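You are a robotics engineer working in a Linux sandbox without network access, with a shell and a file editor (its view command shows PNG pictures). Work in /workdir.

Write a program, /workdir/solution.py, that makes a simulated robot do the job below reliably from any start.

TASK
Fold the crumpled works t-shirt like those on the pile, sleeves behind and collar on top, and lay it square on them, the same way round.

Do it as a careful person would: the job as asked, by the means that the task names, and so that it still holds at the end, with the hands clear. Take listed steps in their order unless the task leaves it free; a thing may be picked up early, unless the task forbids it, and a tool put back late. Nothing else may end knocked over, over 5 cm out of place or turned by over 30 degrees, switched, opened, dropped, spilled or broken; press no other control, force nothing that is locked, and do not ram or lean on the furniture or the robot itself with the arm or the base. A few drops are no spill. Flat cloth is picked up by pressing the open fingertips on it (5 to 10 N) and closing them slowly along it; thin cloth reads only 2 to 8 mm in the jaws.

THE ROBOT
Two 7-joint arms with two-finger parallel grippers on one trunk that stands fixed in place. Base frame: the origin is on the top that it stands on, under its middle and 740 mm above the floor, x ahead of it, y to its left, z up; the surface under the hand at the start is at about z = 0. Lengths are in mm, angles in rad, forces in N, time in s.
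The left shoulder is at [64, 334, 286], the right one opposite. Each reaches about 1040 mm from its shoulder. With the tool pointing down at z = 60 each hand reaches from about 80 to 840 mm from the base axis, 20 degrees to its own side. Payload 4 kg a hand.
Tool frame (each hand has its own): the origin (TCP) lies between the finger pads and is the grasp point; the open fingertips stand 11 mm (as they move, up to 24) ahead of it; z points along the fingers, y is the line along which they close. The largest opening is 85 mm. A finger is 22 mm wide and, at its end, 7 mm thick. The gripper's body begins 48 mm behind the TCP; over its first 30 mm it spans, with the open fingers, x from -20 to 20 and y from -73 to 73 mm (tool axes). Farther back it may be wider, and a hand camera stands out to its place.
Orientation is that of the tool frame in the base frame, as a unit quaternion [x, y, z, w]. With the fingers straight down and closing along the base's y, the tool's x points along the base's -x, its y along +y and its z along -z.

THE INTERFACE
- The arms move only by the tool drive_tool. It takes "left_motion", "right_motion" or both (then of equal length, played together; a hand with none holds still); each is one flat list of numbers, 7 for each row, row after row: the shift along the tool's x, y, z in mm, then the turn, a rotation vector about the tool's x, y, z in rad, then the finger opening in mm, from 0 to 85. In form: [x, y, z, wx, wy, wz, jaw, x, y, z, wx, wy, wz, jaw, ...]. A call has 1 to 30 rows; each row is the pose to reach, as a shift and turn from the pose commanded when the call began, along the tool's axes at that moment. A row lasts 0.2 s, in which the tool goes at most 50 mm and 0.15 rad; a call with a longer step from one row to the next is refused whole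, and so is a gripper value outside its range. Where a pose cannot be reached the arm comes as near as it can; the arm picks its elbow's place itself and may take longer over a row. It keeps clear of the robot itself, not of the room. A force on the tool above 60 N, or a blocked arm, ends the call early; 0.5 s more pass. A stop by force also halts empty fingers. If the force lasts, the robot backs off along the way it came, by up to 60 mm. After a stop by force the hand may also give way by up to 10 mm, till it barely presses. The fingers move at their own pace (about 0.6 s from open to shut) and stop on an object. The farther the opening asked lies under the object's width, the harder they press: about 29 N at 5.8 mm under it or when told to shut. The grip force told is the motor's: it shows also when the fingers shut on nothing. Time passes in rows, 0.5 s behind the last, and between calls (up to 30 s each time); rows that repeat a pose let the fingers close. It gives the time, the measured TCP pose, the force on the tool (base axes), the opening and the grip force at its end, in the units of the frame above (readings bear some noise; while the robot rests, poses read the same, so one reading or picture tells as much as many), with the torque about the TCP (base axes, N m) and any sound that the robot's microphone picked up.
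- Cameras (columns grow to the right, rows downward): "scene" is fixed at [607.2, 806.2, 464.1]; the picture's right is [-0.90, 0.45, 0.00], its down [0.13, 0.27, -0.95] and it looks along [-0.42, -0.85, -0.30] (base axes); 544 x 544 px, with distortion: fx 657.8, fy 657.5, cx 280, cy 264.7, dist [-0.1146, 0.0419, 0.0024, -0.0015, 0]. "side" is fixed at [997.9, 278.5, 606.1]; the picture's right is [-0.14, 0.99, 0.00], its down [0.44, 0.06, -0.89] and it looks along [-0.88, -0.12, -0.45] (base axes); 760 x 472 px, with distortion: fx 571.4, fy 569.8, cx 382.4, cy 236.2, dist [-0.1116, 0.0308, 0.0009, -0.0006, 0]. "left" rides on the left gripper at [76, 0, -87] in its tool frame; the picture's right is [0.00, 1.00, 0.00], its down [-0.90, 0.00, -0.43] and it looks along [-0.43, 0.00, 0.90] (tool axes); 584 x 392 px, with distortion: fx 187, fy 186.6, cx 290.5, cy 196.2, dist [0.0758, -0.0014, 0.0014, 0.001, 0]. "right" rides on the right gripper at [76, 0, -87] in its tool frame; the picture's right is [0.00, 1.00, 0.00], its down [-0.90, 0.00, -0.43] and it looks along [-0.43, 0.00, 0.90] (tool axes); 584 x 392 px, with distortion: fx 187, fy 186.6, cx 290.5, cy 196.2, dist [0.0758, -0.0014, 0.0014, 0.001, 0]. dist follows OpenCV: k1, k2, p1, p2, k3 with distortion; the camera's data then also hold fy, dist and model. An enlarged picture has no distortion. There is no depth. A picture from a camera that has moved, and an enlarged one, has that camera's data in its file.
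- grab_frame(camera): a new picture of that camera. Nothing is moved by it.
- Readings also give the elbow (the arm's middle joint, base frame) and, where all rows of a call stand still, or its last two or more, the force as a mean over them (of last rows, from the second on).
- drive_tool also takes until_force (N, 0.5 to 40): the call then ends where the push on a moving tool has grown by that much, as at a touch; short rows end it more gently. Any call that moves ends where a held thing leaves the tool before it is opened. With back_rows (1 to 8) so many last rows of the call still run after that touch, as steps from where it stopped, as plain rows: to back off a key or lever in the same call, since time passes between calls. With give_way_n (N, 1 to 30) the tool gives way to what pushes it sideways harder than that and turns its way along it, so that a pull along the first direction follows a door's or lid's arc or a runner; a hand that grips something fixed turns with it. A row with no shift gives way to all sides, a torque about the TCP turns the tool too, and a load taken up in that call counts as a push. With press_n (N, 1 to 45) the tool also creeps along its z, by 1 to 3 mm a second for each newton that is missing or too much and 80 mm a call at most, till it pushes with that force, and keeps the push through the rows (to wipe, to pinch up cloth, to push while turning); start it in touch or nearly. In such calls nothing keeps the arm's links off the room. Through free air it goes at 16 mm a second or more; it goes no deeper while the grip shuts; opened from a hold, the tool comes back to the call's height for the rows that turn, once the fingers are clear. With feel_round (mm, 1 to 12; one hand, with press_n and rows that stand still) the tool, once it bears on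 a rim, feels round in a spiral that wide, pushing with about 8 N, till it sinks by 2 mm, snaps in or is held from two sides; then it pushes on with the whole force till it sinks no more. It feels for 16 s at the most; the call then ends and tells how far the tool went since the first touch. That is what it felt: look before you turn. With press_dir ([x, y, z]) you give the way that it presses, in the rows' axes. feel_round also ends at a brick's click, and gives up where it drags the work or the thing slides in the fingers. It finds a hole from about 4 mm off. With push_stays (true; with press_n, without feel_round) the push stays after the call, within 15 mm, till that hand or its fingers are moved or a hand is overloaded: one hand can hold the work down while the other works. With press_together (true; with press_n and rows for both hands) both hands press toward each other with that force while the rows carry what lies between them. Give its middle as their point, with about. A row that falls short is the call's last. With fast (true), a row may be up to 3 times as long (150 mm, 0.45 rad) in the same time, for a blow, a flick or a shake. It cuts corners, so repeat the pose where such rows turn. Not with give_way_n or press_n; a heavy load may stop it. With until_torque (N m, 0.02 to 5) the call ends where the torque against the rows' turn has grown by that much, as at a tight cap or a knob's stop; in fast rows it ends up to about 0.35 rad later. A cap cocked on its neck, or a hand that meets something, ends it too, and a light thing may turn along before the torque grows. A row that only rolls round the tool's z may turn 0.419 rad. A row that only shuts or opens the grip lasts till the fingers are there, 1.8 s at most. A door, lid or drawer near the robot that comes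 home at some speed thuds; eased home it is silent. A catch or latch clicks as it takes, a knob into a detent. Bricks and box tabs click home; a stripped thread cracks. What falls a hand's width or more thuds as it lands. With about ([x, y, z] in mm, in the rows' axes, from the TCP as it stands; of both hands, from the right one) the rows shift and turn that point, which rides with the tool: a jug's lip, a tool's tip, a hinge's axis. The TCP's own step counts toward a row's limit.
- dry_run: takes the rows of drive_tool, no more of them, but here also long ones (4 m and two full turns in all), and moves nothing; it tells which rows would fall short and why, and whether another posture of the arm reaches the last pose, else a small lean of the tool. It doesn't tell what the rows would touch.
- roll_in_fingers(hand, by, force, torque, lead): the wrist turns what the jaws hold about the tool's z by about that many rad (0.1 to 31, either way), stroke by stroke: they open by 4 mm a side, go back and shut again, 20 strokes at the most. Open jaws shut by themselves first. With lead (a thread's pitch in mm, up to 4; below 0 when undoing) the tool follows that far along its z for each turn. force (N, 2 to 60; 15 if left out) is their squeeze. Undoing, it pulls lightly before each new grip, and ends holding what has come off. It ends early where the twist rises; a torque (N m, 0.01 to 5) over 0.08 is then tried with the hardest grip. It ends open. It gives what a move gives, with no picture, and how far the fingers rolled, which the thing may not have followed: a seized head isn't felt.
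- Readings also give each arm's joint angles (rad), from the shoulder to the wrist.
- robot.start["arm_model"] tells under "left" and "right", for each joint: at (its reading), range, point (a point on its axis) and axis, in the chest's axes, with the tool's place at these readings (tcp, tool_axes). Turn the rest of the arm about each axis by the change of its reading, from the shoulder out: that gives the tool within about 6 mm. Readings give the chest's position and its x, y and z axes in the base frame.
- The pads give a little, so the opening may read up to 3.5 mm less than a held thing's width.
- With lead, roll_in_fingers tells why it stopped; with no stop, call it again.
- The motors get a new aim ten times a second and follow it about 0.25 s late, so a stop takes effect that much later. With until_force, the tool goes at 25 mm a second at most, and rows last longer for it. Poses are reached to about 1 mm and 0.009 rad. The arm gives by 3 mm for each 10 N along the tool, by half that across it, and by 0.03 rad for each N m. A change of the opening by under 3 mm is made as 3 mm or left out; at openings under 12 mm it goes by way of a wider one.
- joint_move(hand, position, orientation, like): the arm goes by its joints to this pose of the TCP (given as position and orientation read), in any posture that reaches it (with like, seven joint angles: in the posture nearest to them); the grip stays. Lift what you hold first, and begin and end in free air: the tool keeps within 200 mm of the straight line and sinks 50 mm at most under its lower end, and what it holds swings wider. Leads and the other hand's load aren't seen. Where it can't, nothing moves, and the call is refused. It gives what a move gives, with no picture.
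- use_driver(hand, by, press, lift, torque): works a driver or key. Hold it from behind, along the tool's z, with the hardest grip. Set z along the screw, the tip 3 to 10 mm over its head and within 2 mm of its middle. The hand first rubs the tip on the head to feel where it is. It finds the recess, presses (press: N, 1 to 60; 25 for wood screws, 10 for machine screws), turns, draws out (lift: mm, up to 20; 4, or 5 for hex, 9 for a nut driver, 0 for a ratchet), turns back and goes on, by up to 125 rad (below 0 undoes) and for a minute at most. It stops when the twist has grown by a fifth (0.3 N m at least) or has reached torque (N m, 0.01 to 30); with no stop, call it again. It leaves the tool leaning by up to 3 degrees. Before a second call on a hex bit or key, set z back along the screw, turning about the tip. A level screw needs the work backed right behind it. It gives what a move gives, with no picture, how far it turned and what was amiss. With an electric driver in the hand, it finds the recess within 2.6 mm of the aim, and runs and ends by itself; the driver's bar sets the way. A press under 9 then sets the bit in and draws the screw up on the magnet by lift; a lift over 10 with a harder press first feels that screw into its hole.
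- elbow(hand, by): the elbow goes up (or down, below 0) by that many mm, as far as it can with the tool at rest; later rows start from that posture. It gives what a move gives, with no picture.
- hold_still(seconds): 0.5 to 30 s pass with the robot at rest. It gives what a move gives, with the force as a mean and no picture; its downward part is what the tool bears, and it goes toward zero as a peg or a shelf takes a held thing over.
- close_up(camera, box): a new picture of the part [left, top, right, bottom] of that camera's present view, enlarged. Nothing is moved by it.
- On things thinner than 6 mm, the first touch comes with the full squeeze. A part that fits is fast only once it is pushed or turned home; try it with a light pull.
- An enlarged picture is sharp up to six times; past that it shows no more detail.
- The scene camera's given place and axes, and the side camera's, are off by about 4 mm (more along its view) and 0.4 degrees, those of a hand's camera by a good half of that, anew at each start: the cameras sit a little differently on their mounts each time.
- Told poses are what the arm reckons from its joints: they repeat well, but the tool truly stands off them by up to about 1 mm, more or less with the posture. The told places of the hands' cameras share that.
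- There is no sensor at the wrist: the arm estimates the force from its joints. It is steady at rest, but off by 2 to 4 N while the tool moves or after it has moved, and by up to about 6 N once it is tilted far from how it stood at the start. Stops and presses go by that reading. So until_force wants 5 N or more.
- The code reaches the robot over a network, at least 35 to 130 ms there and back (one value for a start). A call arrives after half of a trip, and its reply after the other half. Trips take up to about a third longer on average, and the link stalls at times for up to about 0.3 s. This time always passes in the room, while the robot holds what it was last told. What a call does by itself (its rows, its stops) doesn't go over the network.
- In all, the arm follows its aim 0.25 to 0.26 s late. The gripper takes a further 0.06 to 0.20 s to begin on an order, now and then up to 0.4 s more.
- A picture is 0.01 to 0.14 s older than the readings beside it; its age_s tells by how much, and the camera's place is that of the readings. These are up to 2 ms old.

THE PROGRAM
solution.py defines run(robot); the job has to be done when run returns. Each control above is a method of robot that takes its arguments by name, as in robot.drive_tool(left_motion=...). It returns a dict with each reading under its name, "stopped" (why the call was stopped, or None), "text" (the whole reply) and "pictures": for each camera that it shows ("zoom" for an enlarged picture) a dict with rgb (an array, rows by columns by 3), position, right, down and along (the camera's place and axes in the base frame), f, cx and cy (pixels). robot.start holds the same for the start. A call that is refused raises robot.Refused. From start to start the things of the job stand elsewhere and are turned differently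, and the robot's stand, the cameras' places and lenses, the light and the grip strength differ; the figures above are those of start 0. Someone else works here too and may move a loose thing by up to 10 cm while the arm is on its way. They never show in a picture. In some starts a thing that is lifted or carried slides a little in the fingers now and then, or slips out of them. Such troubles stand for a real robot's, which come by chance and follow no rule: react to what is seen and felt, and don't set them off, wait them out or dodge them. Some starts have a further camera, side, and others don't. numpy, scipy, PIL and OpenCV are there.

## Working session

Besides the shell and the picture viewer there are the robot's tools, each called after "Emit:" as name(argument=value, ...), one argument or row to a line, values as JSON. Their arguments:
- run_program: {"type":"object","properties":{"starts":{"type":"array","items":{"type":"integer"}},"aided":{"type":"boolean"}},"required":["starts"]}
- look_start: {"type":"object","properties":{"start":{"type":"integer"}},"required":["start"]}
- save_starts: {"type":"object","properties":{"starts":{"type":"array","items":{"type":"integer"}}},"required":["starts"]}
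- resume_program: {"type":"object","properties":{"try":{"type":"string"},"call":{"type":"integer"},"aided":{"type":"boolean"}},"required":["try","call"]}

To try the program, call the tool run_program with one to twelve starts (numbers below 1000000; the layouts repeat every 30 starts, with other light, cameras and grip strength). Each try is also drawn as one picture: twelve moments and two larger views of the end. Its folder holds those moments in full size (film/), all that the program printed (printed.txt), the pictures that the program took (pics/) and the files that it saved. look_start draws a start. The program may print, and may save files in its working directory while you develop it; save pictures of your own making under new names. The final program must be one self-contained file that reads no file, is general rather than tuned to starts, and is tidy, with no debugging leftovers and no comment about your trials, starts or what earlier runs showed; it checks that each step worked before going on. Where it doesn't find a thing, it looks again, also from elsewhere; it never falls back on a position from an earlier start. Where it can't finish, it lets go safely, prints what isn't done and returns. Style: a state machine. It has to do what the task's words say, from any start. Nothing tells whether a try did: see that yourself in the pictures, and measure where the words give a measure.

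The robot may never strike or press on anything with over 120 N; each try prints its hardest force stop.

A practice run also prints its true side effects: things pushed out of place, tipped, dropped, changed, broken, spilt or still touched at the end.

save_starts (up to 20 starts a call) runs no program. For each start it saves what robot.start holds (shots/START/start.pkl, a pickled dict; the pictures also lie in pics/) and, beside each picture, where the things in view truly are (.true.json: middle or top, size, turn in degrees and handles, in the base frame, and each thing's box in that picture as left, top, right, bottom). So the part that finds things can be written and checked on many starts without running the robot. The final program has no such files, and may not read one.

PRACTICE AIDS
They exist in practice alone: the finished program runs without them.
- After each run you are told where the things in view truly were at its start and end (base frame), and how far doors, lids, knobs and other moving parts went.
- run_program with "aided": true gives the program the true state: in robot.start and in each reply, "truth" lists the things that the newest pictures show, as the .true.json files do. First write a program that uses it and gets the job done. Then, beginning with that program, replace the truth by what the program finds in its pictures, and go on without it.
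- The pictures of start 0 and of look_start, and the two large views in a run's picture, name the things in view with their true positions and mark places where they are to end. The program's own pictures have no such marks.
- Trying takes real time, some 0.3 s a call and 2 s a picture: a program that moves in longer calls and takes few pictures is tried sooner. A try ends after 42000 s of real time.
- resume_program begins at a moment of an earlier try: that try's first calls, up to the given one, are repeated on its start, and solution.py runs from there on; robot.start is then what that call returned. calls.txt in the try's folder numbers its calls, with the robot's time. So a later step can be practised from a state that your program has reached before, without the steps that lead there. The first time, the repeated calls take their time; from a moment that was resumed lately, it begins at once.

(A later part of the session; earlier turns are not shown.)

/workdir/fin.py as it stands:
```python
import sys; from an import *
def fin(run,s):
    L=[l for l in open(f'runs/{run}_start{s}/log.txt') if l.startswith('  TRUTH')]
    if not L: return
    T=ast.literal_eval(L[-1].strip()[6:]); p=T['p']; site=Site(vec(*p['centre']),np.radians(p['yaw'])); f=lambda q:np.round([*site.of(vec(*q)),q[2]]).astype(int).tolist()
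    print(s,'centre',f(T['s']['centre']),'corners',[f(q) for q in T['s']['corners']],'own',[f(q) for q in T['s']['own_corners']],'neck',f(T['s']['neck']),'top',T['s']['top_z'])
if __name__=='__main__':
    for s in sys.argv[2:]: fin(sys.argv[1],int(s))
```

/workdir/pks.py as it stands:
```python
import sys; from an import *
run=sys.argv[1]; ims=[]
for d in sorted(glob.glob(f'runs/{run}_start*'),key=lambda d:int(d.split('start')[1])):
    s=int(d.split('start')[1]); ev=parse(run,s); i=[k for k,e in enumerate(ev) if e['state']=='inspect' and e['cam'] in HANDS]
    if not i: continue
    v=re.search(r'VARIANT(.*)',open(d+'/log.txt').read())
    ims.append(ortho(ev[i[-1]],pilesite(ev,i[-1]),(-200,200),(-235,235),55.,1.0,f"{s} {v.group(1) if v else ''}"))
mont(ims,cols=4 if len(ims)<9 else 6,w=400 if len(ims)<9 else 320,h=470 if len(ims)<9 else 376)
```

```bash
cd /workdir; cat prog/b_vision.py; cat prog/d_debug.py
```

```text
class View:
    """A picture, read at points of the room."""

    def __init__(self, picture, body, camera):
        self.picture, self.place = picture, vec(*picture["position"])
        self.rgb = cv2.GaussianBlur(picture["rgb"].astype("f4"), (0, 0), 0.6)
        self.free = np.full(self.rgb.shape[:2], 1e6, "f4")   # how far each pixel sees before it meets the robot
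        balls = []
        for i, (start, end, radius) in enumerate(zip(*body.rods())):
            if camera not in HANDS or i // len(Arm.RADII) != HANDS.index(camera) or i % len(Arm.RADII) < 2:
                centres = np.linspace(start, end, int(length(end - start) / 20) + 2)
                balls += [(depth, column, row, radius + 8) for column, row, depth in zip(*self.project(centres))]
        for depth, column, row, radius in sorted(balls, reverse=True):
            if column != -9 and depth > radius:
                cv2.circle(self.free, (int(column), int(row)), int(picture["f"] * radius / depth), float(depth - radius), -1)
        if camera in HANDS:
            rows, columns = np.indices(self.free.shape)
            x, y = np.abs(columns - picture["cx"]) / picture["f"], (rows - picture["cy"]) / picture["f"]
            self.free[(y > 0.14) & ((x > 0.3) | (y > 0.62) | (body.jaw[camera] < 80))] = 0

    def project(self, points):
        picture = self.picture
        x, y, depth = ((points - self.place) @ vec(*picture[axis]) for axis in ("right", "down", "along"))
        depth = np.maximum(depth, 1e-3)
        x, y = x / depth, y / depth
        r2 = np.minimum(x * x + y * y, 9)
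        k1, k2, p1, p2, k3 = picture.get("dist", (0,) * 5)
        radial = 1 + r2 * (k1 + r2 * (k2 + r2 * k3))
        column = picture["f"] * (x * radial + 2 * p1 * x * y + p2 * (r2 + 2 * x * x)) + picture["cx"]
        row = picture.get("fy", picture["f"]) * (y * radial + p1 * (r2 + 2 * y * y) + 2 * p2 * x * y) + picture["cy"]
        return np.where(r2 < 6, column, -9).astype("f4"), np.where(r2 < 6, row, -9).astype("f4"), depth

    def inside(self, points):
        """How far points lie inside the field of view."""
        column, row, depth = self.project(points)
        rows, columns = self.free.shape
        return np.minimum.reduce([column, columns - column, row, rows - row]) * depth / self.picture["f"]

    def read(self, points):
        """The colours at a grid of points, and which of them are in sight."""
        column, row, depth = self.project(points)
        free = cv2.remap(self.free, column, row, cv2.INTER_NEAREST, borderValue=0)
        return cv2.remap(self.rgb, column, row, cv2.INTER_LINEAR, borderMode=cv2.BORDER_REPLICATE), free > depth


def is_blue(rgb):
    red, green, blue = np.moveaxis(rgb, -1, 0)
    return ((blue - red) / (blue + red + 12) > 0.17) & (blue > 1.08 * green)


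class Map:
    """What some views show on a level grid over a site."""

    def __init__(self, views, site, u_range, v_range, pitch=2.0, height=6.0):
        self.site, self.pitch = site, pitch
        self.u, self.v = np.meshgrid(*(np.arange(low, high + 1.0, pitch) for low, high in (u_range, v_range)))
        self.points = site.at(self.u, self.v, height(site.at(self.u, self.v)) if callable(height) else height)
        colours, seen = map(np.array, zip(*(view.read(self.points) for view in views)))
        count = np.maximum(seen.sum(0), 1)
        self.seen = seen.any(0)
        self.rgb = (colours * seen[..., None]).sum(0) / count[..., None]
        self.blue = ndimage.binary_opening((is_blue(colours) & seen).sum(0) > 0.6 * count)
        self.cloth = ndimage.binary_fill_holes(ndimage.binary_closing(self.blue, iterations=2) | self.blue)
        self.bare = self.seen & ~self.cloth

    def largest(self, mask, least_area=0.0):
        labels, count = ndimage.label(mask)
        areas = np.bincount(labels.ravel())[1:] * self.pitch ** 2
        if count == 0 or areas.max() < least_area:
            return None
        return labels == 1 + np.argmax(areas)

    def creases(self, mask):
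        """How much darker than their surroundings the darkest lines within the mask are."""
        brightness = np.log(self.rgb[..., 2] + 8)
        return np.percentile((cv2.GaussianBlur(brightness, (0, 0), 6) - cv2.GaussianBlur(brightness, (0, 0), 1.2))[mask], 99)

    def outmost(self, mask, way):
        """The middle of the mask's end in that direction, and the way from there into the cloth."""
        points = self.points[mask]
        reach = points @ way
        end = points[reach > reach.max() - 5].mean(0)
        return at_height(end, 0), unit(at_height(points[length(points - end) < 55].mean(0) - end - way, 0))


class Pile:
    """The folded shirts: a rectangle with sloping shoulders and a collar."""

    def __init__(self, site, width=280.0, long=362.0, top=38.0):
        self.site, self.width, self.long, self.top = site, width, long, top

    def outside(self, points):
        """How far points lie outside the pile's rectangle; below 0 inside it."""
        u, v = self.site.of(points)
        u, v = np.abs(u) - self.width / 2, np.abs(v) - self.long / 2
        return np.hypot(np.maximum(u, 0), np.maximum(v, 0)) + np.minimum(np.maximum(u, v), 0)

    def off_sight(self, eye, points):
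        """How far the lines of sight through these points pass from the pile."""
        rays = (points - eye) / np.maximum(eye[2] - points[..., 2:], 1)
        return np.minimum(*(self.outside(eye + rays * (eye[2] - z)) for z in (0, self.top)))

    def shifted(self, u, v):
        return Pile(self.site.shifted(u, v), self.width, self.long, self.top)

    def surface(self, points):
        """The height of cloth that is draped over the pile."""
        return 6 + self.top * np.clip(1 - self.outside(points) / 50, 0, 1)

    def outline(self):
        u, v = self.width / 2, self.long / 2
        half = [(u, -v), (u, v - 35), (0.52 * u, v), (0.3 * u, v - 14)]
        return self.site.at(*np.array(half + [(-a, b) for a, b in half[::-1]]).T)

    def rim(self, offset):
        """Evenly spaced points all round the outline, that far outside it."""
        corners = self.outline()
        return np.vstack([np.linspace(a, b, int(length(b - a) / 10) + 2)[1:-1] + offset * np.cross(unit(b - a), UP)
                          for a, b in zip(corners, np.roll(corners, -1, axis=0))])

    @staticmethod
    def search(views):
        """The place in these views that looks most like the pile, or None."""
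        chart = Map(views, Site(LEVEL, 0.0), (-700, 1100), (-1000, 1000), 8.0, 30.0)
        evidence = chart.cloth.astype("f4") - chart.bare
        u, v = np.meshgrid(*[np.arange(-256, 257, 8.0)] * 2)
        best = (0.72, None)
        for angle in np.arange(0, PI, PI / 24):
            outside = Pile(Site(LEVEL, angle)).outside(np.dstack([u, v, 0 * u]))
            inner, ring = (outside < -8) & (outside > -50), (outside > 14) & (outside < 45)
            scores = cv2.filter2D(evidence, -1, (inner / inner.sum() - ring / ring.sum()).astype("f4") / 2, borderType=cv2.BORDER_CONSTANT)
            if scores.max() > best[0]:
                best = (scores.max(), Pile(Site(chart.points.reshape(-1, 3)[scores.argmax()], angle)))
        return best[1]

    def refit(self, view, either_way=False):
        """Fits the outline to a view from above; gives the fitted pile, or None if it does not show."""
        chart = Map([view], self.site, (-300, 300), (-330, 330), 2.0, self.top - 6)
        evidence = cv2.GaussianBlur(chart.cloth.astype("f4") - chart.bare, (0, 0), 1.5)

        def shaped(values):
            return Pile(self.site.shifted(values[0], values[1], values[2] / 200), *values[3:], self.top)

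        def score(values):
            u, v = self.site.of(np.stack([shaped(values).rim(offset) for offset in (-9, -1)]))
            inner, outer = ndimage.map_coordinates(evidence, [(v + 330) / 2, (u + 300) / 2], order=1).mean(1)
            return (inner - outer) / 2

        blob = chart.largest(ndimage.binary_opening(chart.cloth & (self.outside(chart.points) < 60), iterations=8), 50000)
        if blob is None:
            return None
        (u, v), sides, degrees = cv2.minAreaRect(np.c_[chart.u[blob], chart.v[blob]].astype("f4"))
        rough, fits = vec(u, v, 50 * wrap(4 * np.radians(degrees)), self.width, self.long), []
        for half_turns in range(1 + either_way):
            values = rough + (0, 0, 200 * PI * half_turns, 0, 0)
            for size in (6, 6, 3, 3, 1.5, 1.5, 0.7):
                for change in size * np.eye(5):
                    values = max((values, values + change, values - change), key=score)
            fits.append(values)
        values = max(fits, key=score)
        if score(values) > 0.45:
            return shaped(values)
        return shaped(rough) if not either_way and np.abs(sorted(sides) - rough[3:]).max() < 80 else None


class Logo:
    """The print on the shirts' front, as it shows on the pile."""

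    U_RANGE, V_RANGE, SEARCH = vec(-110, 110), vec(-80, 50), vec(-60, 60)

    def __init__(self, view, pile):
        self.pattern = Map([view], pile.site, self.U_RANGE, self.V_RANGE, height=pile.top).rgb[..., 0].astype("f4")

    def find(self, view, site, height):
        """The site of a folded shirt that would have its print where the view shows one, or None."""
        best = (0.5, None)
        for angle in np.arange(-0.24, 0.25, 0.02):
            chart = Map([view], site.shifted(0, 0, angle), self.U_RANGE + self.SEARCH, self.V_RANGE + self.SEARCH, height=height)
            scores = cv2.matchTemplate(chart.rgb[..., 0].astype("f4"), self.pattern, cv2.TM_CCOEFF_NORMED)
            if scores.max() > best[0]:
                v, u = self.SEARCH[0] + chart.pitch * vec(*np.unravel_index(scores.argmax(), scores.shape))
                best = (scores.max(), chart.site.shifted(u, v))
        return best[1]


class Bench:
    """The bench's front edge and its back panel with the trunking on it, which run along the pile's u axis."""

    PANEL_HEIGHT = 490.0
    PANEL_PROFILE = (220, 270, 350, 400), (28, 56, 56, 28)   # heights, and how far it stands before the back edge there

    def __init__(self, view, pile):
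        self.site = pile.site
        chart = Map([view], self.site, (-200, 200), (-700, 900), 6.0, 0.0)
        tint = np.log((chart.rgb[..., :1] + 4) / (chart.rgb[..., 1:] + 4))
        bare = chart.seen & ~ndimage.binary_dilation(chart.cloth, iterations=3)
        usual = np.median(tint[bare & (np.abs(chart.v - pile.long / 2) < 150)], axis=0)
        strange = (bare & (length(tint - usual) > 0.1)).sum(1) > 0.6 * bare.sum(1) - ~chart.seen.any(1)
        v = chart.v[:, 0]
        self.front = max(v[strange & (v < -pile.long / 2)], default=v[0]) + 3
        self.back = min(v[strange & (v > pile.long / 2 + 60)], default=v[-1]) - 3

    def inside(self, points):
        v = self.site.of(points)[1]
        return np.minimum(v - self.front, self.back - 30 - v)

    def before_panel(self, points):
        """The room between the panel and a hand that hangs cloth from these points."""
        return self.back - max(self.PANEL_PROFILE[1]) - self.site.of(points)[1]

    def off_panel(self, points):
        """The distance from points to the panel."""
        z = points[..., 2]
        return np.maximum(self.back - np.interp(z, *self.PANEL_PROFILE) - self.site.of(points)[1], z - self.PANEL_HEIGHT)


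# ---------------- development wrapper ----------------
def run(robot):
    import sys, time, traceback, functools
    mock = type(robot).__name__ == 'Mock'
    if not mock:
        sys.stdout = open('log.txt', 'w', buffering=1)
    np.set_printoptions(precision=2, suppress=True, linewidth=200)
    t0 = time.time(); T = {}; count = [0]
    def absorb(d):
        for t in d.get('truth') or []:
            if t['name'] == 'works t-shirt': T['s'] = t
            elif t['name'].startswith('folded') and t['centre'][2] > 20: T['p'] = t
    class Proxy:
        Refused = robot.Refused; start = robot.start
        def __getattr__(self, name):
            def call(**kw):
                try: d = getattr(robot, name)(**kw)
                except robot.Refused as e:
                    print('   REFUSED', name, e); raise
                count[0] += 1; absorb(d)
                if name in ('grab_frame', 'close_up'):
                    s = T.get('s'); print(f"   #{count[0]} pic {kw['camera']}", *((s['own_corners'], s['neck'], s.get('lies_open'), s['top_z'], T.get('p', {}).get('centre'), T.get('p', {}).get('yaw')) if s and d.get('truth') else ()))
                    return d
                opts = {k: v for k, v in kw.items() if k in ('press_n', 'until_force', 'hand', 'by')}; n = len(kw.get('left_motion') or kw.get('right_motion') or []) // 7
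                line = f"   #{count[0]} {name[:5]} {n} {opts or ''} t={d['time']} real={time.time()-t0:.0f}"
                for h in HANDS:
                    if h + '_motion' in kw or kw.get('hand') == h:
                        p = vec(*d[h + '_position']) + 24 * Rotation.from_quat(d[h + '_orientation']).as_matrix()[:, 2]; q = d[h + '_joint angles']
                        line += f" | {h[0]} {p.round().astype(int).tolist()} w{d[h+'_width']} F{np.round(d[h+'_ft_force']).astype(int).tolist()} q{np.round(q,1).tolist()}"
                        if name == 'elbow': line += f" elbow {d[h + '_elbow']} ideal {job.arms[h].stance(job.body.pose(h))[1].round()}"
                print(line)
                if d['stopped']: print('      STOP', d['stopped'])
                for l in d['text'].split('\n'):
                    if l and not l.startswith(('time', 'left', 'right', 'chest', 'truth', 'stopped', 'stops so far')): print('      text:', l[:250])
                if DEV['spy'] and not mock and name == 'drive_tool' and job.body.holding and n > 9 and 'until_force' not in kw:
                    self.grab_frame(camera='side' if 'side' in robot.start['pictures'] else 'scene')
                return d
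            return call
    def show(x):
        if isinstance(x, Pile): return f'Pile({x.site.origin[:2]},{np.degrees(x.site.angle):.1f},{x.width:.0f}x{x.long:.0f},{x.top:.0f})'
        if isinstance(x, Site): return f'Site({x.origin[:2]},{np.degrees(x.angle):.1f})'
        if isinstance(x, (list, tuple)): return '(' + ', '.join(map(show, x)) + ')'
        if isinstance(x, dict): return '{' + ', '.join(f'{k}: {show(v)}' for k, v in x.items()) + '}'
        if isinstance(x, np.ndarray): return str(x) if x.size < 10 else str(x[::3]) if x.ndim == 1 and x.dtype == int and x.min() > 0 else f'<{x.sum():.0f}>'
        if isinstance(x, float): return f'{x:.1f}' if abs(x) > 2 else f'{x:.3f}'
        return getattr(x, '__name__', None) or (str(x) if isinstance(x, (str, int, bool, type(None), np.bool_)) else type(x).__name__)
    def spy(cls, name, state=False):
        f = getattr(cls, name)
        @functools.wraps(f)
        def g(*a, **k):
            if state:
                print(f"== {name} t={job.body.reading['time']} span={show(job.span)} drop={job.drop} at={show(job.lobe_place)} holding={job.body.holding} pile={show(job.pile)}")
                early = name in ('pick_up', 'take_lowest', 'take_sleeve', 'drop_one_hold')
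                if name in DEV['stop'] or (early and job.body.reading['time'] > DEV['cap'] if mock else (early or name == 'spread') and time.time() - t0 > DEV['real']): raise KeyboardInterrupt
                if mock: robot.mark(name)
            if state and mock: print('  HELD', robot.report())
            r = f(*a, **k)
            if name == 'examine' and 's' in T:
                C = np.array(T['s']['own_corners']); tips = [job.body.tip(h) for h in HANDS]; D = np.array([length(C - p) for p in tips]); held = set(D.argmin(1)) if D.min(1).max() < 110 else set()
                drop = tips[0][2] - C[:, 2]; want = job.drop_one_hold
                if held == {2, 3} and drop[:2].min() > 400: want = job.spread
                free = 3 if 2 in held else 2
                if held in ({0, 2}, {1, 3}) and drop[free] > 340: want = job.take_sleeve
                print(f'  ORACLE near {D.round()} drop {drop.round()} vision {r.__name__} truth {want.__name__} span={job.span:.0f} drop={job.drop} at={job.lobe_place}'.replace('\n', ''))
                if DEV['oracle'] and want.__name__ != r.__name__ and want.__name__ != 'drop_one_hold':
                    r = want; job.drop = drop[:2].mean() if want.__name__ == 'spread' else drop[free]
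                    job.lobe_place = (C[free] - (tips[0] + tips[1]) / 2) @ unit(tips[0] - tips[1])
            if name in ('find_seams', 'find_side_fold', 'flaws') and not mock: print('  TRUTH', T)
            if not state: print(f'  {name}{show(a[1:])} -> {show(r)}')
            if name == 'flaws' and not mock and DEV['force'] and not r and not T.get('forced') and time.time() - t0 < 9500 and length(job.station.site.origin - job.home.site.origin) < 1:
                T['forced'] = True; r = ['forced']
            return r
        setattr(cls, name, g)
    for name in STATES: spy(Job, name, True)
    for cls, names in ((Job, SPIED), (Body, 'pinch'), (Pile, 'refit'), (Map, 'outmost creases'), (Logo, 'find')):
        for name in names.split(): spy(cls, name)
    job = Job(Proxy()); absorb(robot.start)
    variant = int(robot.start['pictures']['left']['rgb'].astype(int).sum())
    try:
        prepare(job, variant, robot)
        job.run()
    except KeyboardInterrupt: print('CAPPED')
    except Exception: traceback.print_exc(file=sys.stdout)
    if job.bench: print('bench', job.bench.front, job.bench.back, 'home', show(job.home), 'station', show(job.station), job.hem_at, job.fold_at, job.side_hands)


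STATES = 'survey pick_up place_pile lift_off take_lowest examine drop_one_hold take_sleeve spread fold_across fold_sides inspect recover give_up return_pile retry_return finish'.split()
SPIED = 'best_spot hanging_length pinch_tip stretch find_seams find_side_fold flaws push_pile plan'
DEV = dict(cap=190, real=12500, spy=True, stop=(), oracle=False, force=False)


def prepare(job, variant, robot):
    if type(robot).__name__ == 'Mock': robot.prepare(job, globals())
```

```bash
cd /workdir; for s in 134 35 88; do echo "--- $s"; sed -n '/== return_pile/,$p' runs/018_start$s/log.txt | cut -c1-250; done
```

```text
--- 134
== return_pile t=266.2 span=620.2 drop=480.0 at=-100.0 holding=[] pile=Pile([ 414.06 -243.8 ],274.3,281x361,38)
   #129 drive 17  t=271.5 real=11338 | l [426, 464, 331] w85.2 F[0, -1, 1] q[0.2, 0.2, 0.7, 1.5, -0.1, 1.5, 0.5] | r [410, -74, 261] w85.2 F[0, 2, -1] q[0.6, 0.6, -0.5, 1.3, 0.5, 1.7, 0.5]
   #130 elbow 0 {'hand': 'right', 'by': 25.476233065455745} t=273.3 real=11343 | r [410, -73, 261] w85.2 F[-1, 0, 0] q[0.8, 0.5, -0.0, 1.3, 0.3, 1.6, 0.7] elbow [211.0, -177.9, 647.9] ideal [ 203. -171.  648.]
   #131 drive 6  t=275.9 real=11351 | r [409, -72, -3] w85.2 F[0, 0, -1] q[0.8, 0.9, -0.0, 1.6, 0.3, 1.0, 0.5]
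   #132 drive 19  t=280.3 real=11520 | r [383, -476, 3] w88.0 F[1, 8, 15] q[0.2, 0.7, 0.4, 2.3, 0.9, 0.2, 0.8]
   #133 drive 7  t=281.4 real=11543 | r [380, -448, 47] w85.2 F[0, 0, -3] q[0.2, 0.5, 0.2, 2.3, 0.7, 0.4, 0.9]
      STOP stopped in row 3 (right hand): the held thing left the tool; the commanded pose is now the measured one
Set back: the hands did not get there (stopped in row 3 (right hand): the held thing left the tool; the commanded pose is now the measured one)
== retry_return t=281.4 span=620.2 drop=480.0 at=-100.0 holding=[] pile=Pile([ 414.06 -243.8 ],274.3,281x361,38)
   #134 drive 7  t=284.2 real=11550 | l [426, 464, 331] w85.2 F[0, -1, 2] q[0.2, 0.2, 0.7, 1.5, -0.1, 1.5, 0.5] | r [381, -449, 329] w85.2 F[1, -1, -1] q[0.1, 0.0, 0.1, 1.8, 0.4, 1.4, 1.5]
   #135 drive 5  t=285.9 real=11554 | r [415, -269, 421] w85.2 F[0, -1, 2] q[0.2, 0.1, 0.0, 1.3, 0.0, 1.7, 1.5]
   #136 pic right [[503.0, -547.0, 48.0], [502.0, -643.0, 41.0], [427.0, -568.0, 41.0], [411.0, -675.0, 49.0]] [533.0, -612.0, 45.0] 0.27 75.0 [394.0, -620.0, 29.0] -88.0
  refit(View, False) -> None
   #137 drive 12  t=289.1 real=11563 | r [375, -250, 469] w85.2 F[-1, 1, -1] q[0.3, 0.0, 0.0, 1.2, -0.0, 1.8, -0.2]
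   #138 pic right [[503.0, -547.0, 48.0], [502.0, -643.0, 41.0], [427.0, -568.0, 41.0], [411.0, -675.0, 49.0]] [533.0, -612.0, 45.0] 0.27 75.0 [394.0, -620.0, 29.0] -88.0
  refit(View, False) -> None
Set back: the pile does not show where it was
== finish t=289.1 span=620.2 drop=480.0 at=-100.0 holding=[] pile=Pile([ 414.06 -243.8 ],274.3,281x361,38)
   #139 drive 1  t=290.1 real=11567 | l [426, 464, 331] w85.2 F[0, -2, 2] q[0.2, 0.2, 0.7, 1.5, -0.1, 1.5, 0.5] | r [375, -250, 469] w85.2 F[-1, 0, 0] q[0.3, 0.0, 0.0, 1.2, -0.0, 1.8, -0.2]
Not done: the pile is not back in its place
bench -223.0 527.0 home Pile([ 181.19 -632.98],271.6,282x362,38) station Pile([ 420.88 -251.31],271.6,282x362,38) (0, -260) (-140, -215) ('right', 'left')
--- 35
== return_pile t=219.3 span=661.4 drop=480.0 at=60.0 holding=[] pile=Pile([526.04 331.11],49.1,277x357,37)
   #105 drive 7  t=222.6 real=9527 | l [409, 207, 262] w84.9 F[0, 2, 2] q[0.9, 0.1, 0.2, 1.9, 0.4, 1.1, -1.6] | r [426, -465, 330] w85.1 F[0, 0, -1] q[-0.4, 0.2, -0.1, 1.5, 0.0, 1.5, 0.3]
   #106 drive 6  t=224.4 real=9532 | l [409, 209, -4] w84.9 F[-1, 2, 2] q[1.0, 0.7, 0.4, 2.2, 0.6, 0.2, -2.1]
   #107 drive 13  t=227.6 real=9672 | l [574, 392, 0] w87.2 F[-4, -2, 10] q[0.2, 0.8, 0.2, 1.9, 0.8, 0.3, -1.6]
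   #108 drive 7  t=228.6 real=9695 | l [551, 369, 38] w84.9 F[-1, 2, 1] q[0.3, 0.6, 0.2, 2.0, 0.7, 0.3, -1.6]
      STOP stopped in row 3 (left hand): the held thing left the tool; the commanded pose is now the measured one
Set back: the hands did not get there (stopped in row 3 (left hand): the held thing left the tool; the commanded pose is now the measured one)
== retry_return t=228.6 span=661.4 drop=480.0 at=60.0 holding=[] pile=Pile([526.04 331.11],49.1,277x357,37)
   #109 drive 7  t=230.6 real=9700 | l [550, 370, 331] w84.9 F[2, 1, 0] q[0.1, 0.2, -0.1, 1.5, 0.4, 1.2, -1.1] | r [426, -466, 330] w85.1 F[-1, 0, -1] q[-0.4, 0.2, -0.1, 1.5, 0.0, 1.5, 0.3]
   #110 drive 3  t=231.8 real=9704 | l [509, 310, 419] w84.9 F[1, 1, 1] q[0.0, 0.3, -0.1, 1.0, 0.0, 1.8, -0.9]
   #111 pic left [[551.0, 528.0, 41.0], [671.0, 533.0, 43.0], [655.0, 470.0, 40.0], [677.0, 559.0, 58.0]] [577.0, 608.0, 41.0] 0.28 99.0 [678.0, 491.0, 29.0] 45.0
  refit(View, False) -> None
   #112 drive 12  t=234.9 real=9715 | l [473, 346, 470] w84.9 F[1, 2, 1] q[-0.2, 0.2, -0.3, 1.0, 0.1, 1.9, 0.7]
   #113 pic left [[551.0, 528.0, 41.0], [671.0, 533.0, 43.0], [655.0, 470.0, 40.0], [677.0, 559.0, 58.0]] [577.0, 608.0, 41.0] 0.28 99.0 [678.0, 491.0, 29.0] 45.0
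  refit(View, False) -> None
Set back: the pile does not show where it was
== finish t=234.9 span=661.4 drop=480.0 at=60.0 holding=[] pile=Pile([526.04 331.11],49.1,277x357,37)
   #114 drive 1  t=235.8 real=9719 | l [473, 345, 470] w84.9 F[0, 3, 1] q[-0.2, 0.2, -0.3, 1.0, 0.1, 1.8, 0.7] | r [426, -466, 330] w85.1 F[-1, 0, -1] q[-0.4, 0.2, -0.1, 1.5, 0.0, 1.5, 0.3]
Not done: the pile is not back in its place
bench -223.0 515.0 home Pile([674.51 498.91],46.4,277x358,37) station Pile([519.31 336.  ],46.4,277x358,37) (0, -171) (-140, -190) ('right', 'left')
--- 88
== return_pile t=338.1 span=642.4 drop=470.0 at=-120.0 holding=[] pile=Pile([ 425.23 -250.94],273.1,277x356,39)
   #157 drive 17  t=342.7 real=13552 | l [429, 464, 332] w85.2 F[1, 0, -3] q[-0.3, 0.2, 0.1, 1.5, -0.0, 1.5, 0.4] | r [425, -81, 261] w85.2 F[-1, -4, 1] q[0.5, 0.6, -0.5, 1.2, 0.5, 1.7, 0.6]
   #158 drive 6  t=345.3 real=13560 | r [424, -82, -4] w85.2 F[1, -4, 2] q[0.6, 0.9, -0.4, 1.6, 0.6, 1.1, 0.3]
   #159 drive 19  t=349.7 real=13699 | r [389, -478, 4] w88.0 F[2, 4, 18] q[-0.1, 0.7, -0.1, 2.3, 1.2, 0.5, 0.5]
   #160 drive 7  t=351.8 real=13722 | r [387, -448, 255] w85.2 F[-1, -5, 2] q[-0.3, 0.1, -0.4, 1.9, 0.5, 1.2, 1.3]
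   #161 drive 23  t=357.0 real=13734 | r [391, -600, 420] w85.2 F[2, -3, 2] q[-0.6, 0.3, 0.1, 1.1, -0.0, 1.8, -0.8]
   #162 pic right [[513.0, -566.0, 41.0], [480.0, -638.0, 41.0], [437.0, -579.0, 40.0], [422.0, -688.0, 50.0]] [543.0, -626.0, 41.0] 0.28 91.0 [393.0, -622.0, 29.0] -89.0
  refit(View, False) -> Pile([ 385.46 -617.44],271.5,289x372,39)
   #163 drive 15  t=361.9 real=13749 | l [427, 463, 330] w85.2 F[0, 0, -3] q[-0.3, 0.2, 0.1, 1.5, -0.0, 1.5, 0.4] | r [557, -618, 259] w85.2 F[1, -2, 3] q[-0.4, 0.5, 0.3, 1.3, -0.3, 1.2, -2.4]
   #164 drive 6  t=364.5 real=13757 | r [611, -614, -7] w85.2 F[0, -3, 1] q[-0.4, 0.9, 0.2, 1.4, -0.4, 0.7, -2.3]
   #165 drive 12  t=367.6 real=13833 | r [372, -626, -7] w85.2 F[2, -3, 1] q[-0.9, 0.7, -0.0, 2.1, -0.5, 0.3, -1.8]
   #166 drive 7  t=369.8 real=13852 | r [409, -627, 258] w85.2 F[1, -3, 2] q[-0.6, 0.3, 0.2, 1.6, -0.2, 1.1, -2.2]
   #167 drive 12  t=372.9 real=13857 | r [179, -601, 420] w85.2 F[0, -3, 2] q[-0.8, -0.0, 0.3, 1.5, 0.0, 1.7, -0.4]
   #168 pic right [[287.0, -578.0, 41.0], [254.0, -650.0, 41.0], [211.0, -591.0, 40.0], [196.0, -700.0, 50.0]] [317.0, -638.0, 41.0] 0.28 91.0 [167.0, -635.0, 29.0] -89.0
  refit(View, False) -> Pile([ 158.28 -630.64],271.5,290x378,39)
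  push_pile(Site([ 179.26 -627.99],270.4), 30.0) -> True
== finish t=372.9 span=642.4 drop=470.0 at=-120.0 holding=[] pile=Pile([ 158.28 -630.64],271.5,290x378,39)
   #169 drive 1  t=374.1 real=13861 | l [427, 463, 331] w85.2 F[1, -1, -3] q[-0.3, 0.2, 0.1, 1.5, -0.0, 1.5, 0.4] | r [179, -601, 420] w85.2 F[0, -4, 3] q[-0.8, -0.0, 0.3, 1.5, 0.0, 1.7, -0.4]
The shirt lies folded on the pile.
bench -217.0 515.0 home Pile([ 179.26 -627.99],270.4,276x358,39) station Pile([ 426.44 -251.12],270.4,276x358,39) (0, -260) (-140, -240) ('right', 'left')
```

```bash
cd /workdir; for s in 136 166; do echo "--- $s"; sed -n '/== fold_sides/,/== recover/p' runs/018_start$s/log.txt | cut -c1-270; tail -1 runs/018_start$s/log.txt; done; sed -n '/== recover/,$p' runs/018_start136/log.txt | cut -c1-270 | head -24
```

```text
--- 136
== fold_sides t=197.5 span=672.1 drop=475.0 at=-80.0 holding=[] pile=Pile([ 497.55 -294.96],319.0,278x357,38)
   #99 drive 16  t=201.3 real=11930 | l [319, -135, 440] w85.3 F[0, 0, -1] q[0.9, 0.5, -0.5, 0.7, 0.3, 1.9, 1.1] | r [427, -463, 330] w85.3 F[-2, -2, -2] q[-0.3, 0.2, 0.1, 1.5, -0.0, 1.5, 0.4]
   #100 pic left [[344.0, 17.0, 3.0], [648.0, -291.0, 41.0], [611.0, -396.0, 41.0], [152.0, -42.0, 24.0]] [428.0, -119.0, 7.0] 0.51 66.0 [502.0, -296.0, 29.0] -41.0
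  find(View, Site([ 371.16 -226.99],319.0), surface) -> Site([ 340.42 -252.35],327.0)
  TRUTH {'s': {'name': 'works t-shirt', 'centre': [354.0, -251.0, 26.0], 'corners': [[349.0, 18.0, 15.0], [73.0, -206.0, 3.0], [447.0, -511.0, 35.0], [657.0, -300.0, 41.0]], 'top_z': 66.0, 'own_corners': [[344.0, 17.0, 3.0], [648.0, -291.0, 41.0], [611.0, -396.0, 41.0],
  find_side_fold(View, Site([ 267.26 -346.63],319.0)) -> (-145.4, -24.0)
   #101 drive 23  t=206.8 real=11947 | l [299, -89, 250] w85.3 F[0, 0, -1] q[1.1, 0.4, 0.1, 1.4, -0.1, 1.3, -1.9] | r [156, -253, 251] w85.3 F[-1, -1, 0] q[-0.0, -0.5, -0.4, 2.3, -0.1, 1.4, 0.6]
   #102 drive 7  t=212.2 real=11970 | l [299, -90, 10] w50.5 F[1, 0, 0] q[0.4, 1.2, -1.2, 1.7, 1.2, 1.2, -2.8] | r [155, -252, 10] w50.5 F[-1, -2, -2] q[0.4, 0.7, -0.4, 2.4, 0.4, 0.6, -0.3]
   #103 drive 6 {'press_n': 7} t=214.0 real=12032 | l [300, -90, 1] w50.8 F[0, 0, 7] q[0.4, 1.2, -1.2, 1.7, 1.2, 1.2, -2.8] | r [153, -254, 6] w51.6 F[0, -1, 8] q[0.4, 0.7, -0.4, 2.4, 0.4, 0.6, -0.3]
   #104 drive 3 {'press_n': 7} t=216.5 real=12145 | l [300, -91, 5] w7.2 F[0, -1, 6] q[0.4, 1.2, -1.2, 1.7, 1.2, 1.2, -2.8] | r [153, -253, 8] w6.7 F[-1, -2, 9] q[0.4, 0.7, -0.4, 2.4, 0.4, 0.6, -0.3]
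  pinch({right: [ 156.15 -252.78    0.      0.86    0.     -0.      0.  ], left: [299.09 -88.18   0.     0.86   0.    -0.     0.  ]}, 50) -> True
   #105 drive 19  t=217.5 real=12198 | l [297, -95, 9] w7.2 F[1, 0, 1] q[0.4, 1.2, -1.2, 1.7, 1.2, 1.2, -2.8] | r [153, -253, 9] w6.4 F[-1, -1, 2] q[0.4, 0.7, -0.4, 2.4, 0.4, 0.6, -0.3]
      STOP stopped in row 1 (left hand): the arm was blocked; the commanded pose is now the measured one
      text: the left upper arm leant on something, up to 36 N
      text: hardest press of base, trunk or arm so far: 32 N
   #106 pic side [[313.0, 10.0, 2.0], [642.0, -292.0, 41.0], [606.0, -398.0, 42.0], [163.0, -61.0, 18.0]] [407.0, -109.0, 14.0] 0.48 66.0 [502.0, -296.0, 29.0] -41.0
Set back: the hands did not get there (stopped in row 1 (left hand): the arm was blocked; the commanded pose is now the measured one)
== recover t=217.5 span=672.1 drop=475.0 at=-80.0 holding=['right', 'left'] pile=Pile([ 497.55 -294.96],319.0,278x357,38)
bench -223.0 521.0 home Pile([ 423.32 -458.11],316.3,278x358,38) station Pile([ 504.65 -300.68],316.3,278x358,38) (0, -171) (-140, -190) ('right', 'left')
--- 166
== fold_sides t=174.9 span=670.3 drop=475.0 at=-95.0 holding=[] pile=Pile([ 534.34 -324.21],317.8,277x356,38)
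   #92 drive 16  t=178.8 real=7779 | l [327, -134, 440] w84.8 F[0, 3, 0] q[0.8, 0.6, -0.5, 0.7, 0.3, 1.9, 1.1] | r [427, -463, 330] w84.8 F[3, -1, -1] q[-0.1, 0.2, 0.3, 1.5, -0.1, 1.5, 0.4]
   #93 elbow 0 {'hand': 'left', 'by': 22.782594979544342} t=180.7 real=7785 | l [327, -134, 440] w84.8 F[-3, 2, 0] q[1.1, 0.5, 0.0, 0.7, -0.0, 1.8, 1.3] elbow [165.8, 156.0, 653.9] ideal [162. 153. 654.]
   #94 pic left [[343.0, 11.0, 2.0], [617.0, -310.0, 53.0], [617.0, -343.0, 40.0], [168.0, -17.0, 20.0]] [434.0, -90.0, 7.0] 0.47 79.0 [533.0, -320.0, 29.0] -42.0
  find(View, Site([ 379.56 -226.92],317.8), surface) -> Site([ 344.09 -230.08],326.9)
  TRUTH {'s': {'name': 'works t-shirt', 'centre': [358.0, -240.0, 25.0], 'corners': [[343.0, 11.0, 2.0], [81.0, -189.0, 11.0], [431.0, -507.0, 36.0], [633.0, -338.0, 74.0]], 'top_z': 79.0, 'own_corners': [[343.0, 11.0, 2.0], [617.0, -310.0, 53.0], [617.0, -343.0, 40.0],
  find_side_fold(View, Site([ 273.36 -343.91],317.8)) -> (-162.6, -30.0)
   #95 drive 23  t=186.3 real=7803 | l [294, -80, 250] w84.8 F[-1, 3, 0] q[1.5, 0.4, 0.6, 1.5, -0.3, 1.3, -1.7] | r [146, -240, 251] w84.8 F[1, -1, -1] q[0.3, -0.4, -0.3, 2.3, -0.1, 1.3, 0.3]
   #96 drive 7  t=192.4 real=7821 | l [294, -80, 58] w49.9 F[-2, 3, 1] q[0.4, 1.1, -1.3, 1.7, 1.1, 1.2, -2.8] | r [147, -241, 56] w49.9 F[2, 0, 0] q[0.5, 0.5, -0.3, 2.4, 0.2, 0.7, -0.2]
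      text: the left upper arm leant on something, up to 19 N
   #97 elbow 0 {'hand': 'left', 'by': 149.0565566327885} t=193.3 real=7824 | l [295, -79, 56] w49.9 F[-2, 4, 0] q[0.4, 1.1, -1.2, 1.7, 1.1, 1.2, -2.8] elbow [400.0, 197.9, 496.9] ideal [186. 108. 621.]
      text: the left upper arm leant on something, up to 20 N
   #98 drive 2  t=194.4 real=7829 | l [297, -83, 68] w49.9 F[-1, 2, 1] q[0.4, 1.1, -1.3, 1.7, 1.1, 1.3, -2.8] | r [146, -242, 57] w49.9 F[2, 2, 1] q[0.5, 0.5, -0.3, 2.4, 0.2, 0.7, -0.2]
      STOP stopped in row 1 (left hand): the arm was blocked (upper arm on something outside); the commanded pose is now the measured one
      text: the left upper arm leant on something, up to 55 N
      text: hardest press of base, trunk or arm so far: 52 N
Set back: the hands did not get there (stopped in row 1 (left hand): the arm was blocked (upper arm on something outside); the commanded pose is now the measured one)
== recover t=194.4 span=670.3 drop=475.0 at=-95.0 holding=[] pile=Pile([ 534.34 -324.21],317.8,277x356,38)
bench -217.0 479.0 home Pile([ 427.64 -462.94],316.3,277x358,38) station Pile([ 527.13 -322.85],316.3,277x358,38) (0, -215) (-180, -190) ('right', 'left')
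== recover t=217.5 span=672.1 drop=475.0 at=-80.0 holding=['right', 'left'] pile=Pile([ 497.55 -294.96],319.0,278x357,38)
   #107 drive 1  t=218.7 real=12253 | r [153, -253, 8] w49.6 F[-2, -2, -1] q[0.4, 0.7, -0.4, 2.4, 0.4, 0.6, -0.3]
      text: hardest press of base, trunk or arm so far: 32 N
   #108 drive 6  t=219.5 real=12281 | r [153, -253, 9] w49.6 F[-2, -2, -2] q[0.4, 0.7, -0.4, 2.4, 0.4, 0.6, -0.3]
      text: hardest press of base, trunk or arm so far: 32 N
   #109 elbow 0 {'hand': 'right', 'by': 23.854826498593752} t=220.3 real=12313 | r [153, -253, 9] w49.6 F[-2, -2, -2] q[0.4, 0.7, -0.4, 2.4, 0.4, 0.6, -0.3] elbow [316.0, -236.0, 607.1] ideal [ 264. -167.  616.]
      text: hardest press of base, trunk or arm so far: 32 N
   #110 drive 6  t=221.1 real=12340 | r [153, -253, 9] w49.6 F[-2, -2, -2] q[0.4, 0.7, -0.4, 2.4, 0.4, 0.6, -0.3]
      text: hardest press of base, trunk or arm so far: 32 N
   #111 elbow 0 {'hand': 'right', 'by': 23.65879893797296} t=222.0 real=12369 | r [153, -253, 9] w49.6 F[-2, -2, -2] q[0.4, 0.7, -0.4, 2.4, 0.4, 0.6, -0.3] elbow [316.0, -236.0, 607.1] ideal [ 264. -166.  616.]
      text: hardest press of base, trunk or arm so far: 32 N
   #112 drive 6  t=222.7 real=12396 | r [153, -253, 9] w49.6 F[-2, -2, -2] q[0.4, 0.7, -0.4, 2.4, 0.4, 0.6, -0.3]
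      text: hardest press of base, trunk or arm so far: 32 N
Set back: the hands did not get there (they fell short)
== recover t=222.7 span=672.1 drop=475.0 at=-80.0 holding=['left'] pile=Pile([ 497.55 -294.96],319.0,278x357,38)
   #113 drive 1  t=223.5 real=12423 | r [153, -253, 9] w49.6 F[-2, -2, -2] q[0.4, 0.7, -0.4, 2.4, 0.4, 0.6, -0.3]
      text: hardest press of base, trunk or arm so far: 32 N
   #114 drive 6  t=224.2 real=12450 | r [153, -253, 9] w49.6 F[-2, -2, -2] q[0.4, 0.7, -0.4, 2.4, 0.4, 0.6, -0.3]
      text: hardest press of base, trunk or arm so far: 32 N
   #115 elbow 0 {'hand': 'right', 'by': 23.65879893797296} t=225.1 real=12479 | r [153, -253, 9] w49.6 F[-2, -2, -2] q[0.4, 0.7, -0.4, 2.4, 0.4, 0.6, -0.3] elbow [316.0, -236.0, 607.1] ideal [ 264. -166.  616.]
      text: hardest press of base, trunk or arm so far: 32 N
   #116 drive 6  t=225.8 real=12505 | r [153, -253, 9] w49.6 F[-2, -2, -2] q[0.4, 0.7, -0.4, 2.4, 0.4, 0.6, -0.3]
      text: hardest press of base, trunk or arm so far: 32 N
   #117 elbow 0 {'hand': 'right', 'by': 23.65879893797296} t=226.7 real=12535 | r [153, -253, 9] w49.6 F[-2, -2, -2] q[0.4, 0.7, -0.4, 2.4, 0.4, 0.6, -0.3] elbow [316.0, -236.0, 607.1] ideal [ 264. -166.  616.]
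```

```bash
cd /workdir; python3 fin.py 018 35 43 47 88 130 104 134 58 85 2>&1 | cut -c1-260; python3 pks.py 018; for s in 85 100 104 130 88; do echo "-- $s"; grep -E "ORACLE|hanging_length|flaws|creases|To be folded|find_side_fold|Set back" runs/018_start$s/log.txt | cut -c1-230; done
```

```text
35 centre [11, -31, 52] corners [[-140, 132, 41], [-120, -180, 63], [135, -195, 66], [144, 139, 52]] own [[-63, 116, 41], [25, 35, 43], [-32, 2, 40], [47, 49, 58]] neck [12, 154, 41] top 99.0
43 centre [4, -28, 53] corners [[-138, 141, 47], [-125, -192, 52], [123, -190, 76], [139, 150, 49]] own [[-75, 105, 43], [-12, 70, 43], [-23, 36, 40], [47, 39, 49]] neck [7, 161, 41] top 92.0
47 centre [4, -25, 52] corners [[-148, 134, 50], [-132, -171, 68], [137, -183, 75], [137, 153, 57]] own [[-111, 74, 50], [-7, 77, 41], [-33, 28, 40], [26, 41, 59]] neck [4, 163, 41] top 89.0
88 centre [4, -27, 51] corners [[-139, 132, 49], [-134, -184, 55], [114, -194, 74], [151, 140, 56]] own [[-56, 123, 41], [16, 87, 41], [-45, 46, 40], [65, 29, 50]] neck [6, 151, 41] top 91.0
130 centre [6, -41, 53] corners [[-124, 143, 54], [-131, -187, 63], [128, -198, 58], [147, 104, 46]] own [[-72, 135, 41], [-23, 77, 41], [-36, 11, 40], [54, -11, 60]] neck [2, 125, 46] top 82.0
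104 centre [-3, -30, 51] corners [[-143, 150, 49], [-139, -196, 46], [122, -174, 70], [146, 143, 42]] own [[-40, 75, 54], [56, 92, 46], [-46, 44, 40], [49, 43, 52]] neck [2, 163, 41] top 87.0
134 centre [5, -26, 50] corners [[-131, 143, 51], [-133, -184, 62], [135, -186, 55], [146, 133, 46]] own [[-70, 112, 48], [26, 108, 41], [-52, 36, 41], [55, 16, 49]] neck [-3, 140, 45] top 75.0
58 centre [4, -26, 52] corners [[-128, 141, 51], [-135, -181, 64], [117, -193, 75], [152, 137, 51]] own [[-46, 111, 50], [27, 98, 41], [-51, 43, 41], [52, 13, 49]] neck [8, 154, 41] top 85.0
85 centre [1, -23, 53] corners [[-133, 149, 52], [-127, -187, 58], [114, -167, 65], [139, 145, 64]] own [[-24, 104, 41], [51, 107, 41], [-48, 7, 49], [48, 37, 49]] neck [7, 161, 45] top 88.0
-- 85
  hanging_length(left) -> 689.9
  ORACLE near [[510. 648. 647.  32.] [430.   8.   3. 618.]] drop [342.  11.   6.   7.] vision drop_one_hold truth drop_one_hold span=631 drop=None at=None
  hanging_length(left) -> 744.2
  ORACLE near [[513. 660. 648.  34.] [464.  74. 354. 672.]] drop [346.  65. 332.   8.] vision take_sleeve truth drop_one_hold span=671 drop=360.0 at=-200.0
  ORACLE near [[511. 746. 678.  35.] [759. 517.  12. 653.]] drop [501. 506.  -3.   4.] vision spread truth spread span=653 drop=525.0 at=-200.0
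  find_side_fold(View, Site([ 197.91 -147.66],273.7)) -> (-124.1, -22.0)
  creases(<7450>) -> 0.254
  flaws(View) -> (the folded shirt is creased)
To be folded again: the folded shirt is creased
  hanging_length(left) -> 739.4
-- 100
  hanging_length(left) -> 674.6
  ORACLE near [[478. 647. 608.  32.] [448.  22. 368. 628.]] drop [332.  25. 340.  21.] vision drop_one_hold truth take_sleeve span=635 drop=None at=None
  hanging_length(left) -> 703.4
  ORACLE near [[492. 751. 608.  28.] [454.  22. 473. 715.]] drop [301.  -0. 393.  -1.] vision take_sleeve truth take_sleeve span=719 drop=405.0 at=-85.0
  ORACLE near [[394. 677. 649.  28.] [733. 519.  15. 623.]] drop [393. 493.  11.  -1.] vision spread truth drop_one_hold span=629 drop=485.0 at=-85.0
Set back: the cross fold lies at the wrong place
  hanging_length(left) -> 740.3
  ORACLE near [[530. 806. 622.  25.] [425.  17. 509. 791.]] drop [267.  -5. 402. -23.] vision take_sleeve truth take_sleeve span=776 drop=400.0 at=-80.0
-- 104
  hanging_length(left) -> 665.0
  ORACLE near [[489. 715. 613.  31.] [451.  14. 477. 703.]] drop [307.  12. 405.  11.] vision drop_one_hold truth take_sleeve span=695 drop=None at=None
  hanging_length(left) -> 688.2
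  ORACLE near [[506. 769. 640.  31.] [449.  14. 491. 765.]] drop [289.  -5. 411.  11.] vision take_sleeve truth take_sleeve span=744 drop=390.0 at=-75.0
  ORACLE near [[466. 716. 679.  27.] [764. 528.  12. 673.]] drop [459. 502.  -6.  10.] vision spread truth spread span=657 drop=465.0 at=-75.0
  find_side_fold(View, Site([ 191.69 -120.27],273.7)) -> (-137.4, -22.0)
  creases(<7448>) -> 0.071
  flaws(View) -> ()
Set back: the hands did not get there (stopped in row 3 (right hand): the held thing left the tool; the commanded pose is now the measured one)
Set back: the pile does not show where it was
-- 130
Set back: the hands did not get there (they fell short)
  hanging_length(left) -> 651.8
  ORACLE near [[474. 746. 601.  43.] [429.  18. 497. 716.]] drop [264.  13. 406.  34.] vision take_sleeve truth take_sleeve span=719 drop=420.0 at=-60.0
  ORACLE near [[427. 679. 637.  42.] [729. 507.  11. 610.]] drop [426. 486.  -3.  33.] vision spread truth spread span=615 drop=480.0 at=-60.0
  find_side_fold(View, Site([ 147.03 -122.94],273.4)) -> (-160.5, -24.0)
  creases(<7449>) -> 0.080
  flaws(View) -> ()
Set back: the hands did not get there (stopped in row 3 (right hand): the held thing left the tool; the commanded pose is now the measured one)
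Set back: the pile does not show where it was
-- 88
  hanging_length(left) -> 680.8
  ORACLE near [[487. 707. 617.  42.] [449.  26. 428. 672.]] drop [316.  26. 378.  26.] vision take_sleeve truth take_sleeve span=678 drop=380.0 at=-125.0
  ORACLE near [[439. 692. 601.  41.] [730. 531.  10. 574.]] drop [438. 516.   4.  26.] vision drop_one_hold truth spread span=580 drop=380.0 at=-125.0
  hanging_length(left) -> 703.7
  ORACLE near [[494. 736. 613.  41.] [459.  21. 426. 692.]] drop [315.   4. 364.  -5.] vision take_sleeve truth take_sleeve span=703 drop=370.0 at=-120.0
  ORACLE near [[405. 689. 661.  41.] [744. 511.   6. 634.]] drop [402. 487.   7. -11.] vision spread truth spread span=642 drop=470.0 at=-120.0
  find_side_fold(View, Site([ 178.08 -124.  ],273.1)) -> (-144.3, -20.0)
  creases(<7448>) -> 0.063
  flaws(View) -> ()
```

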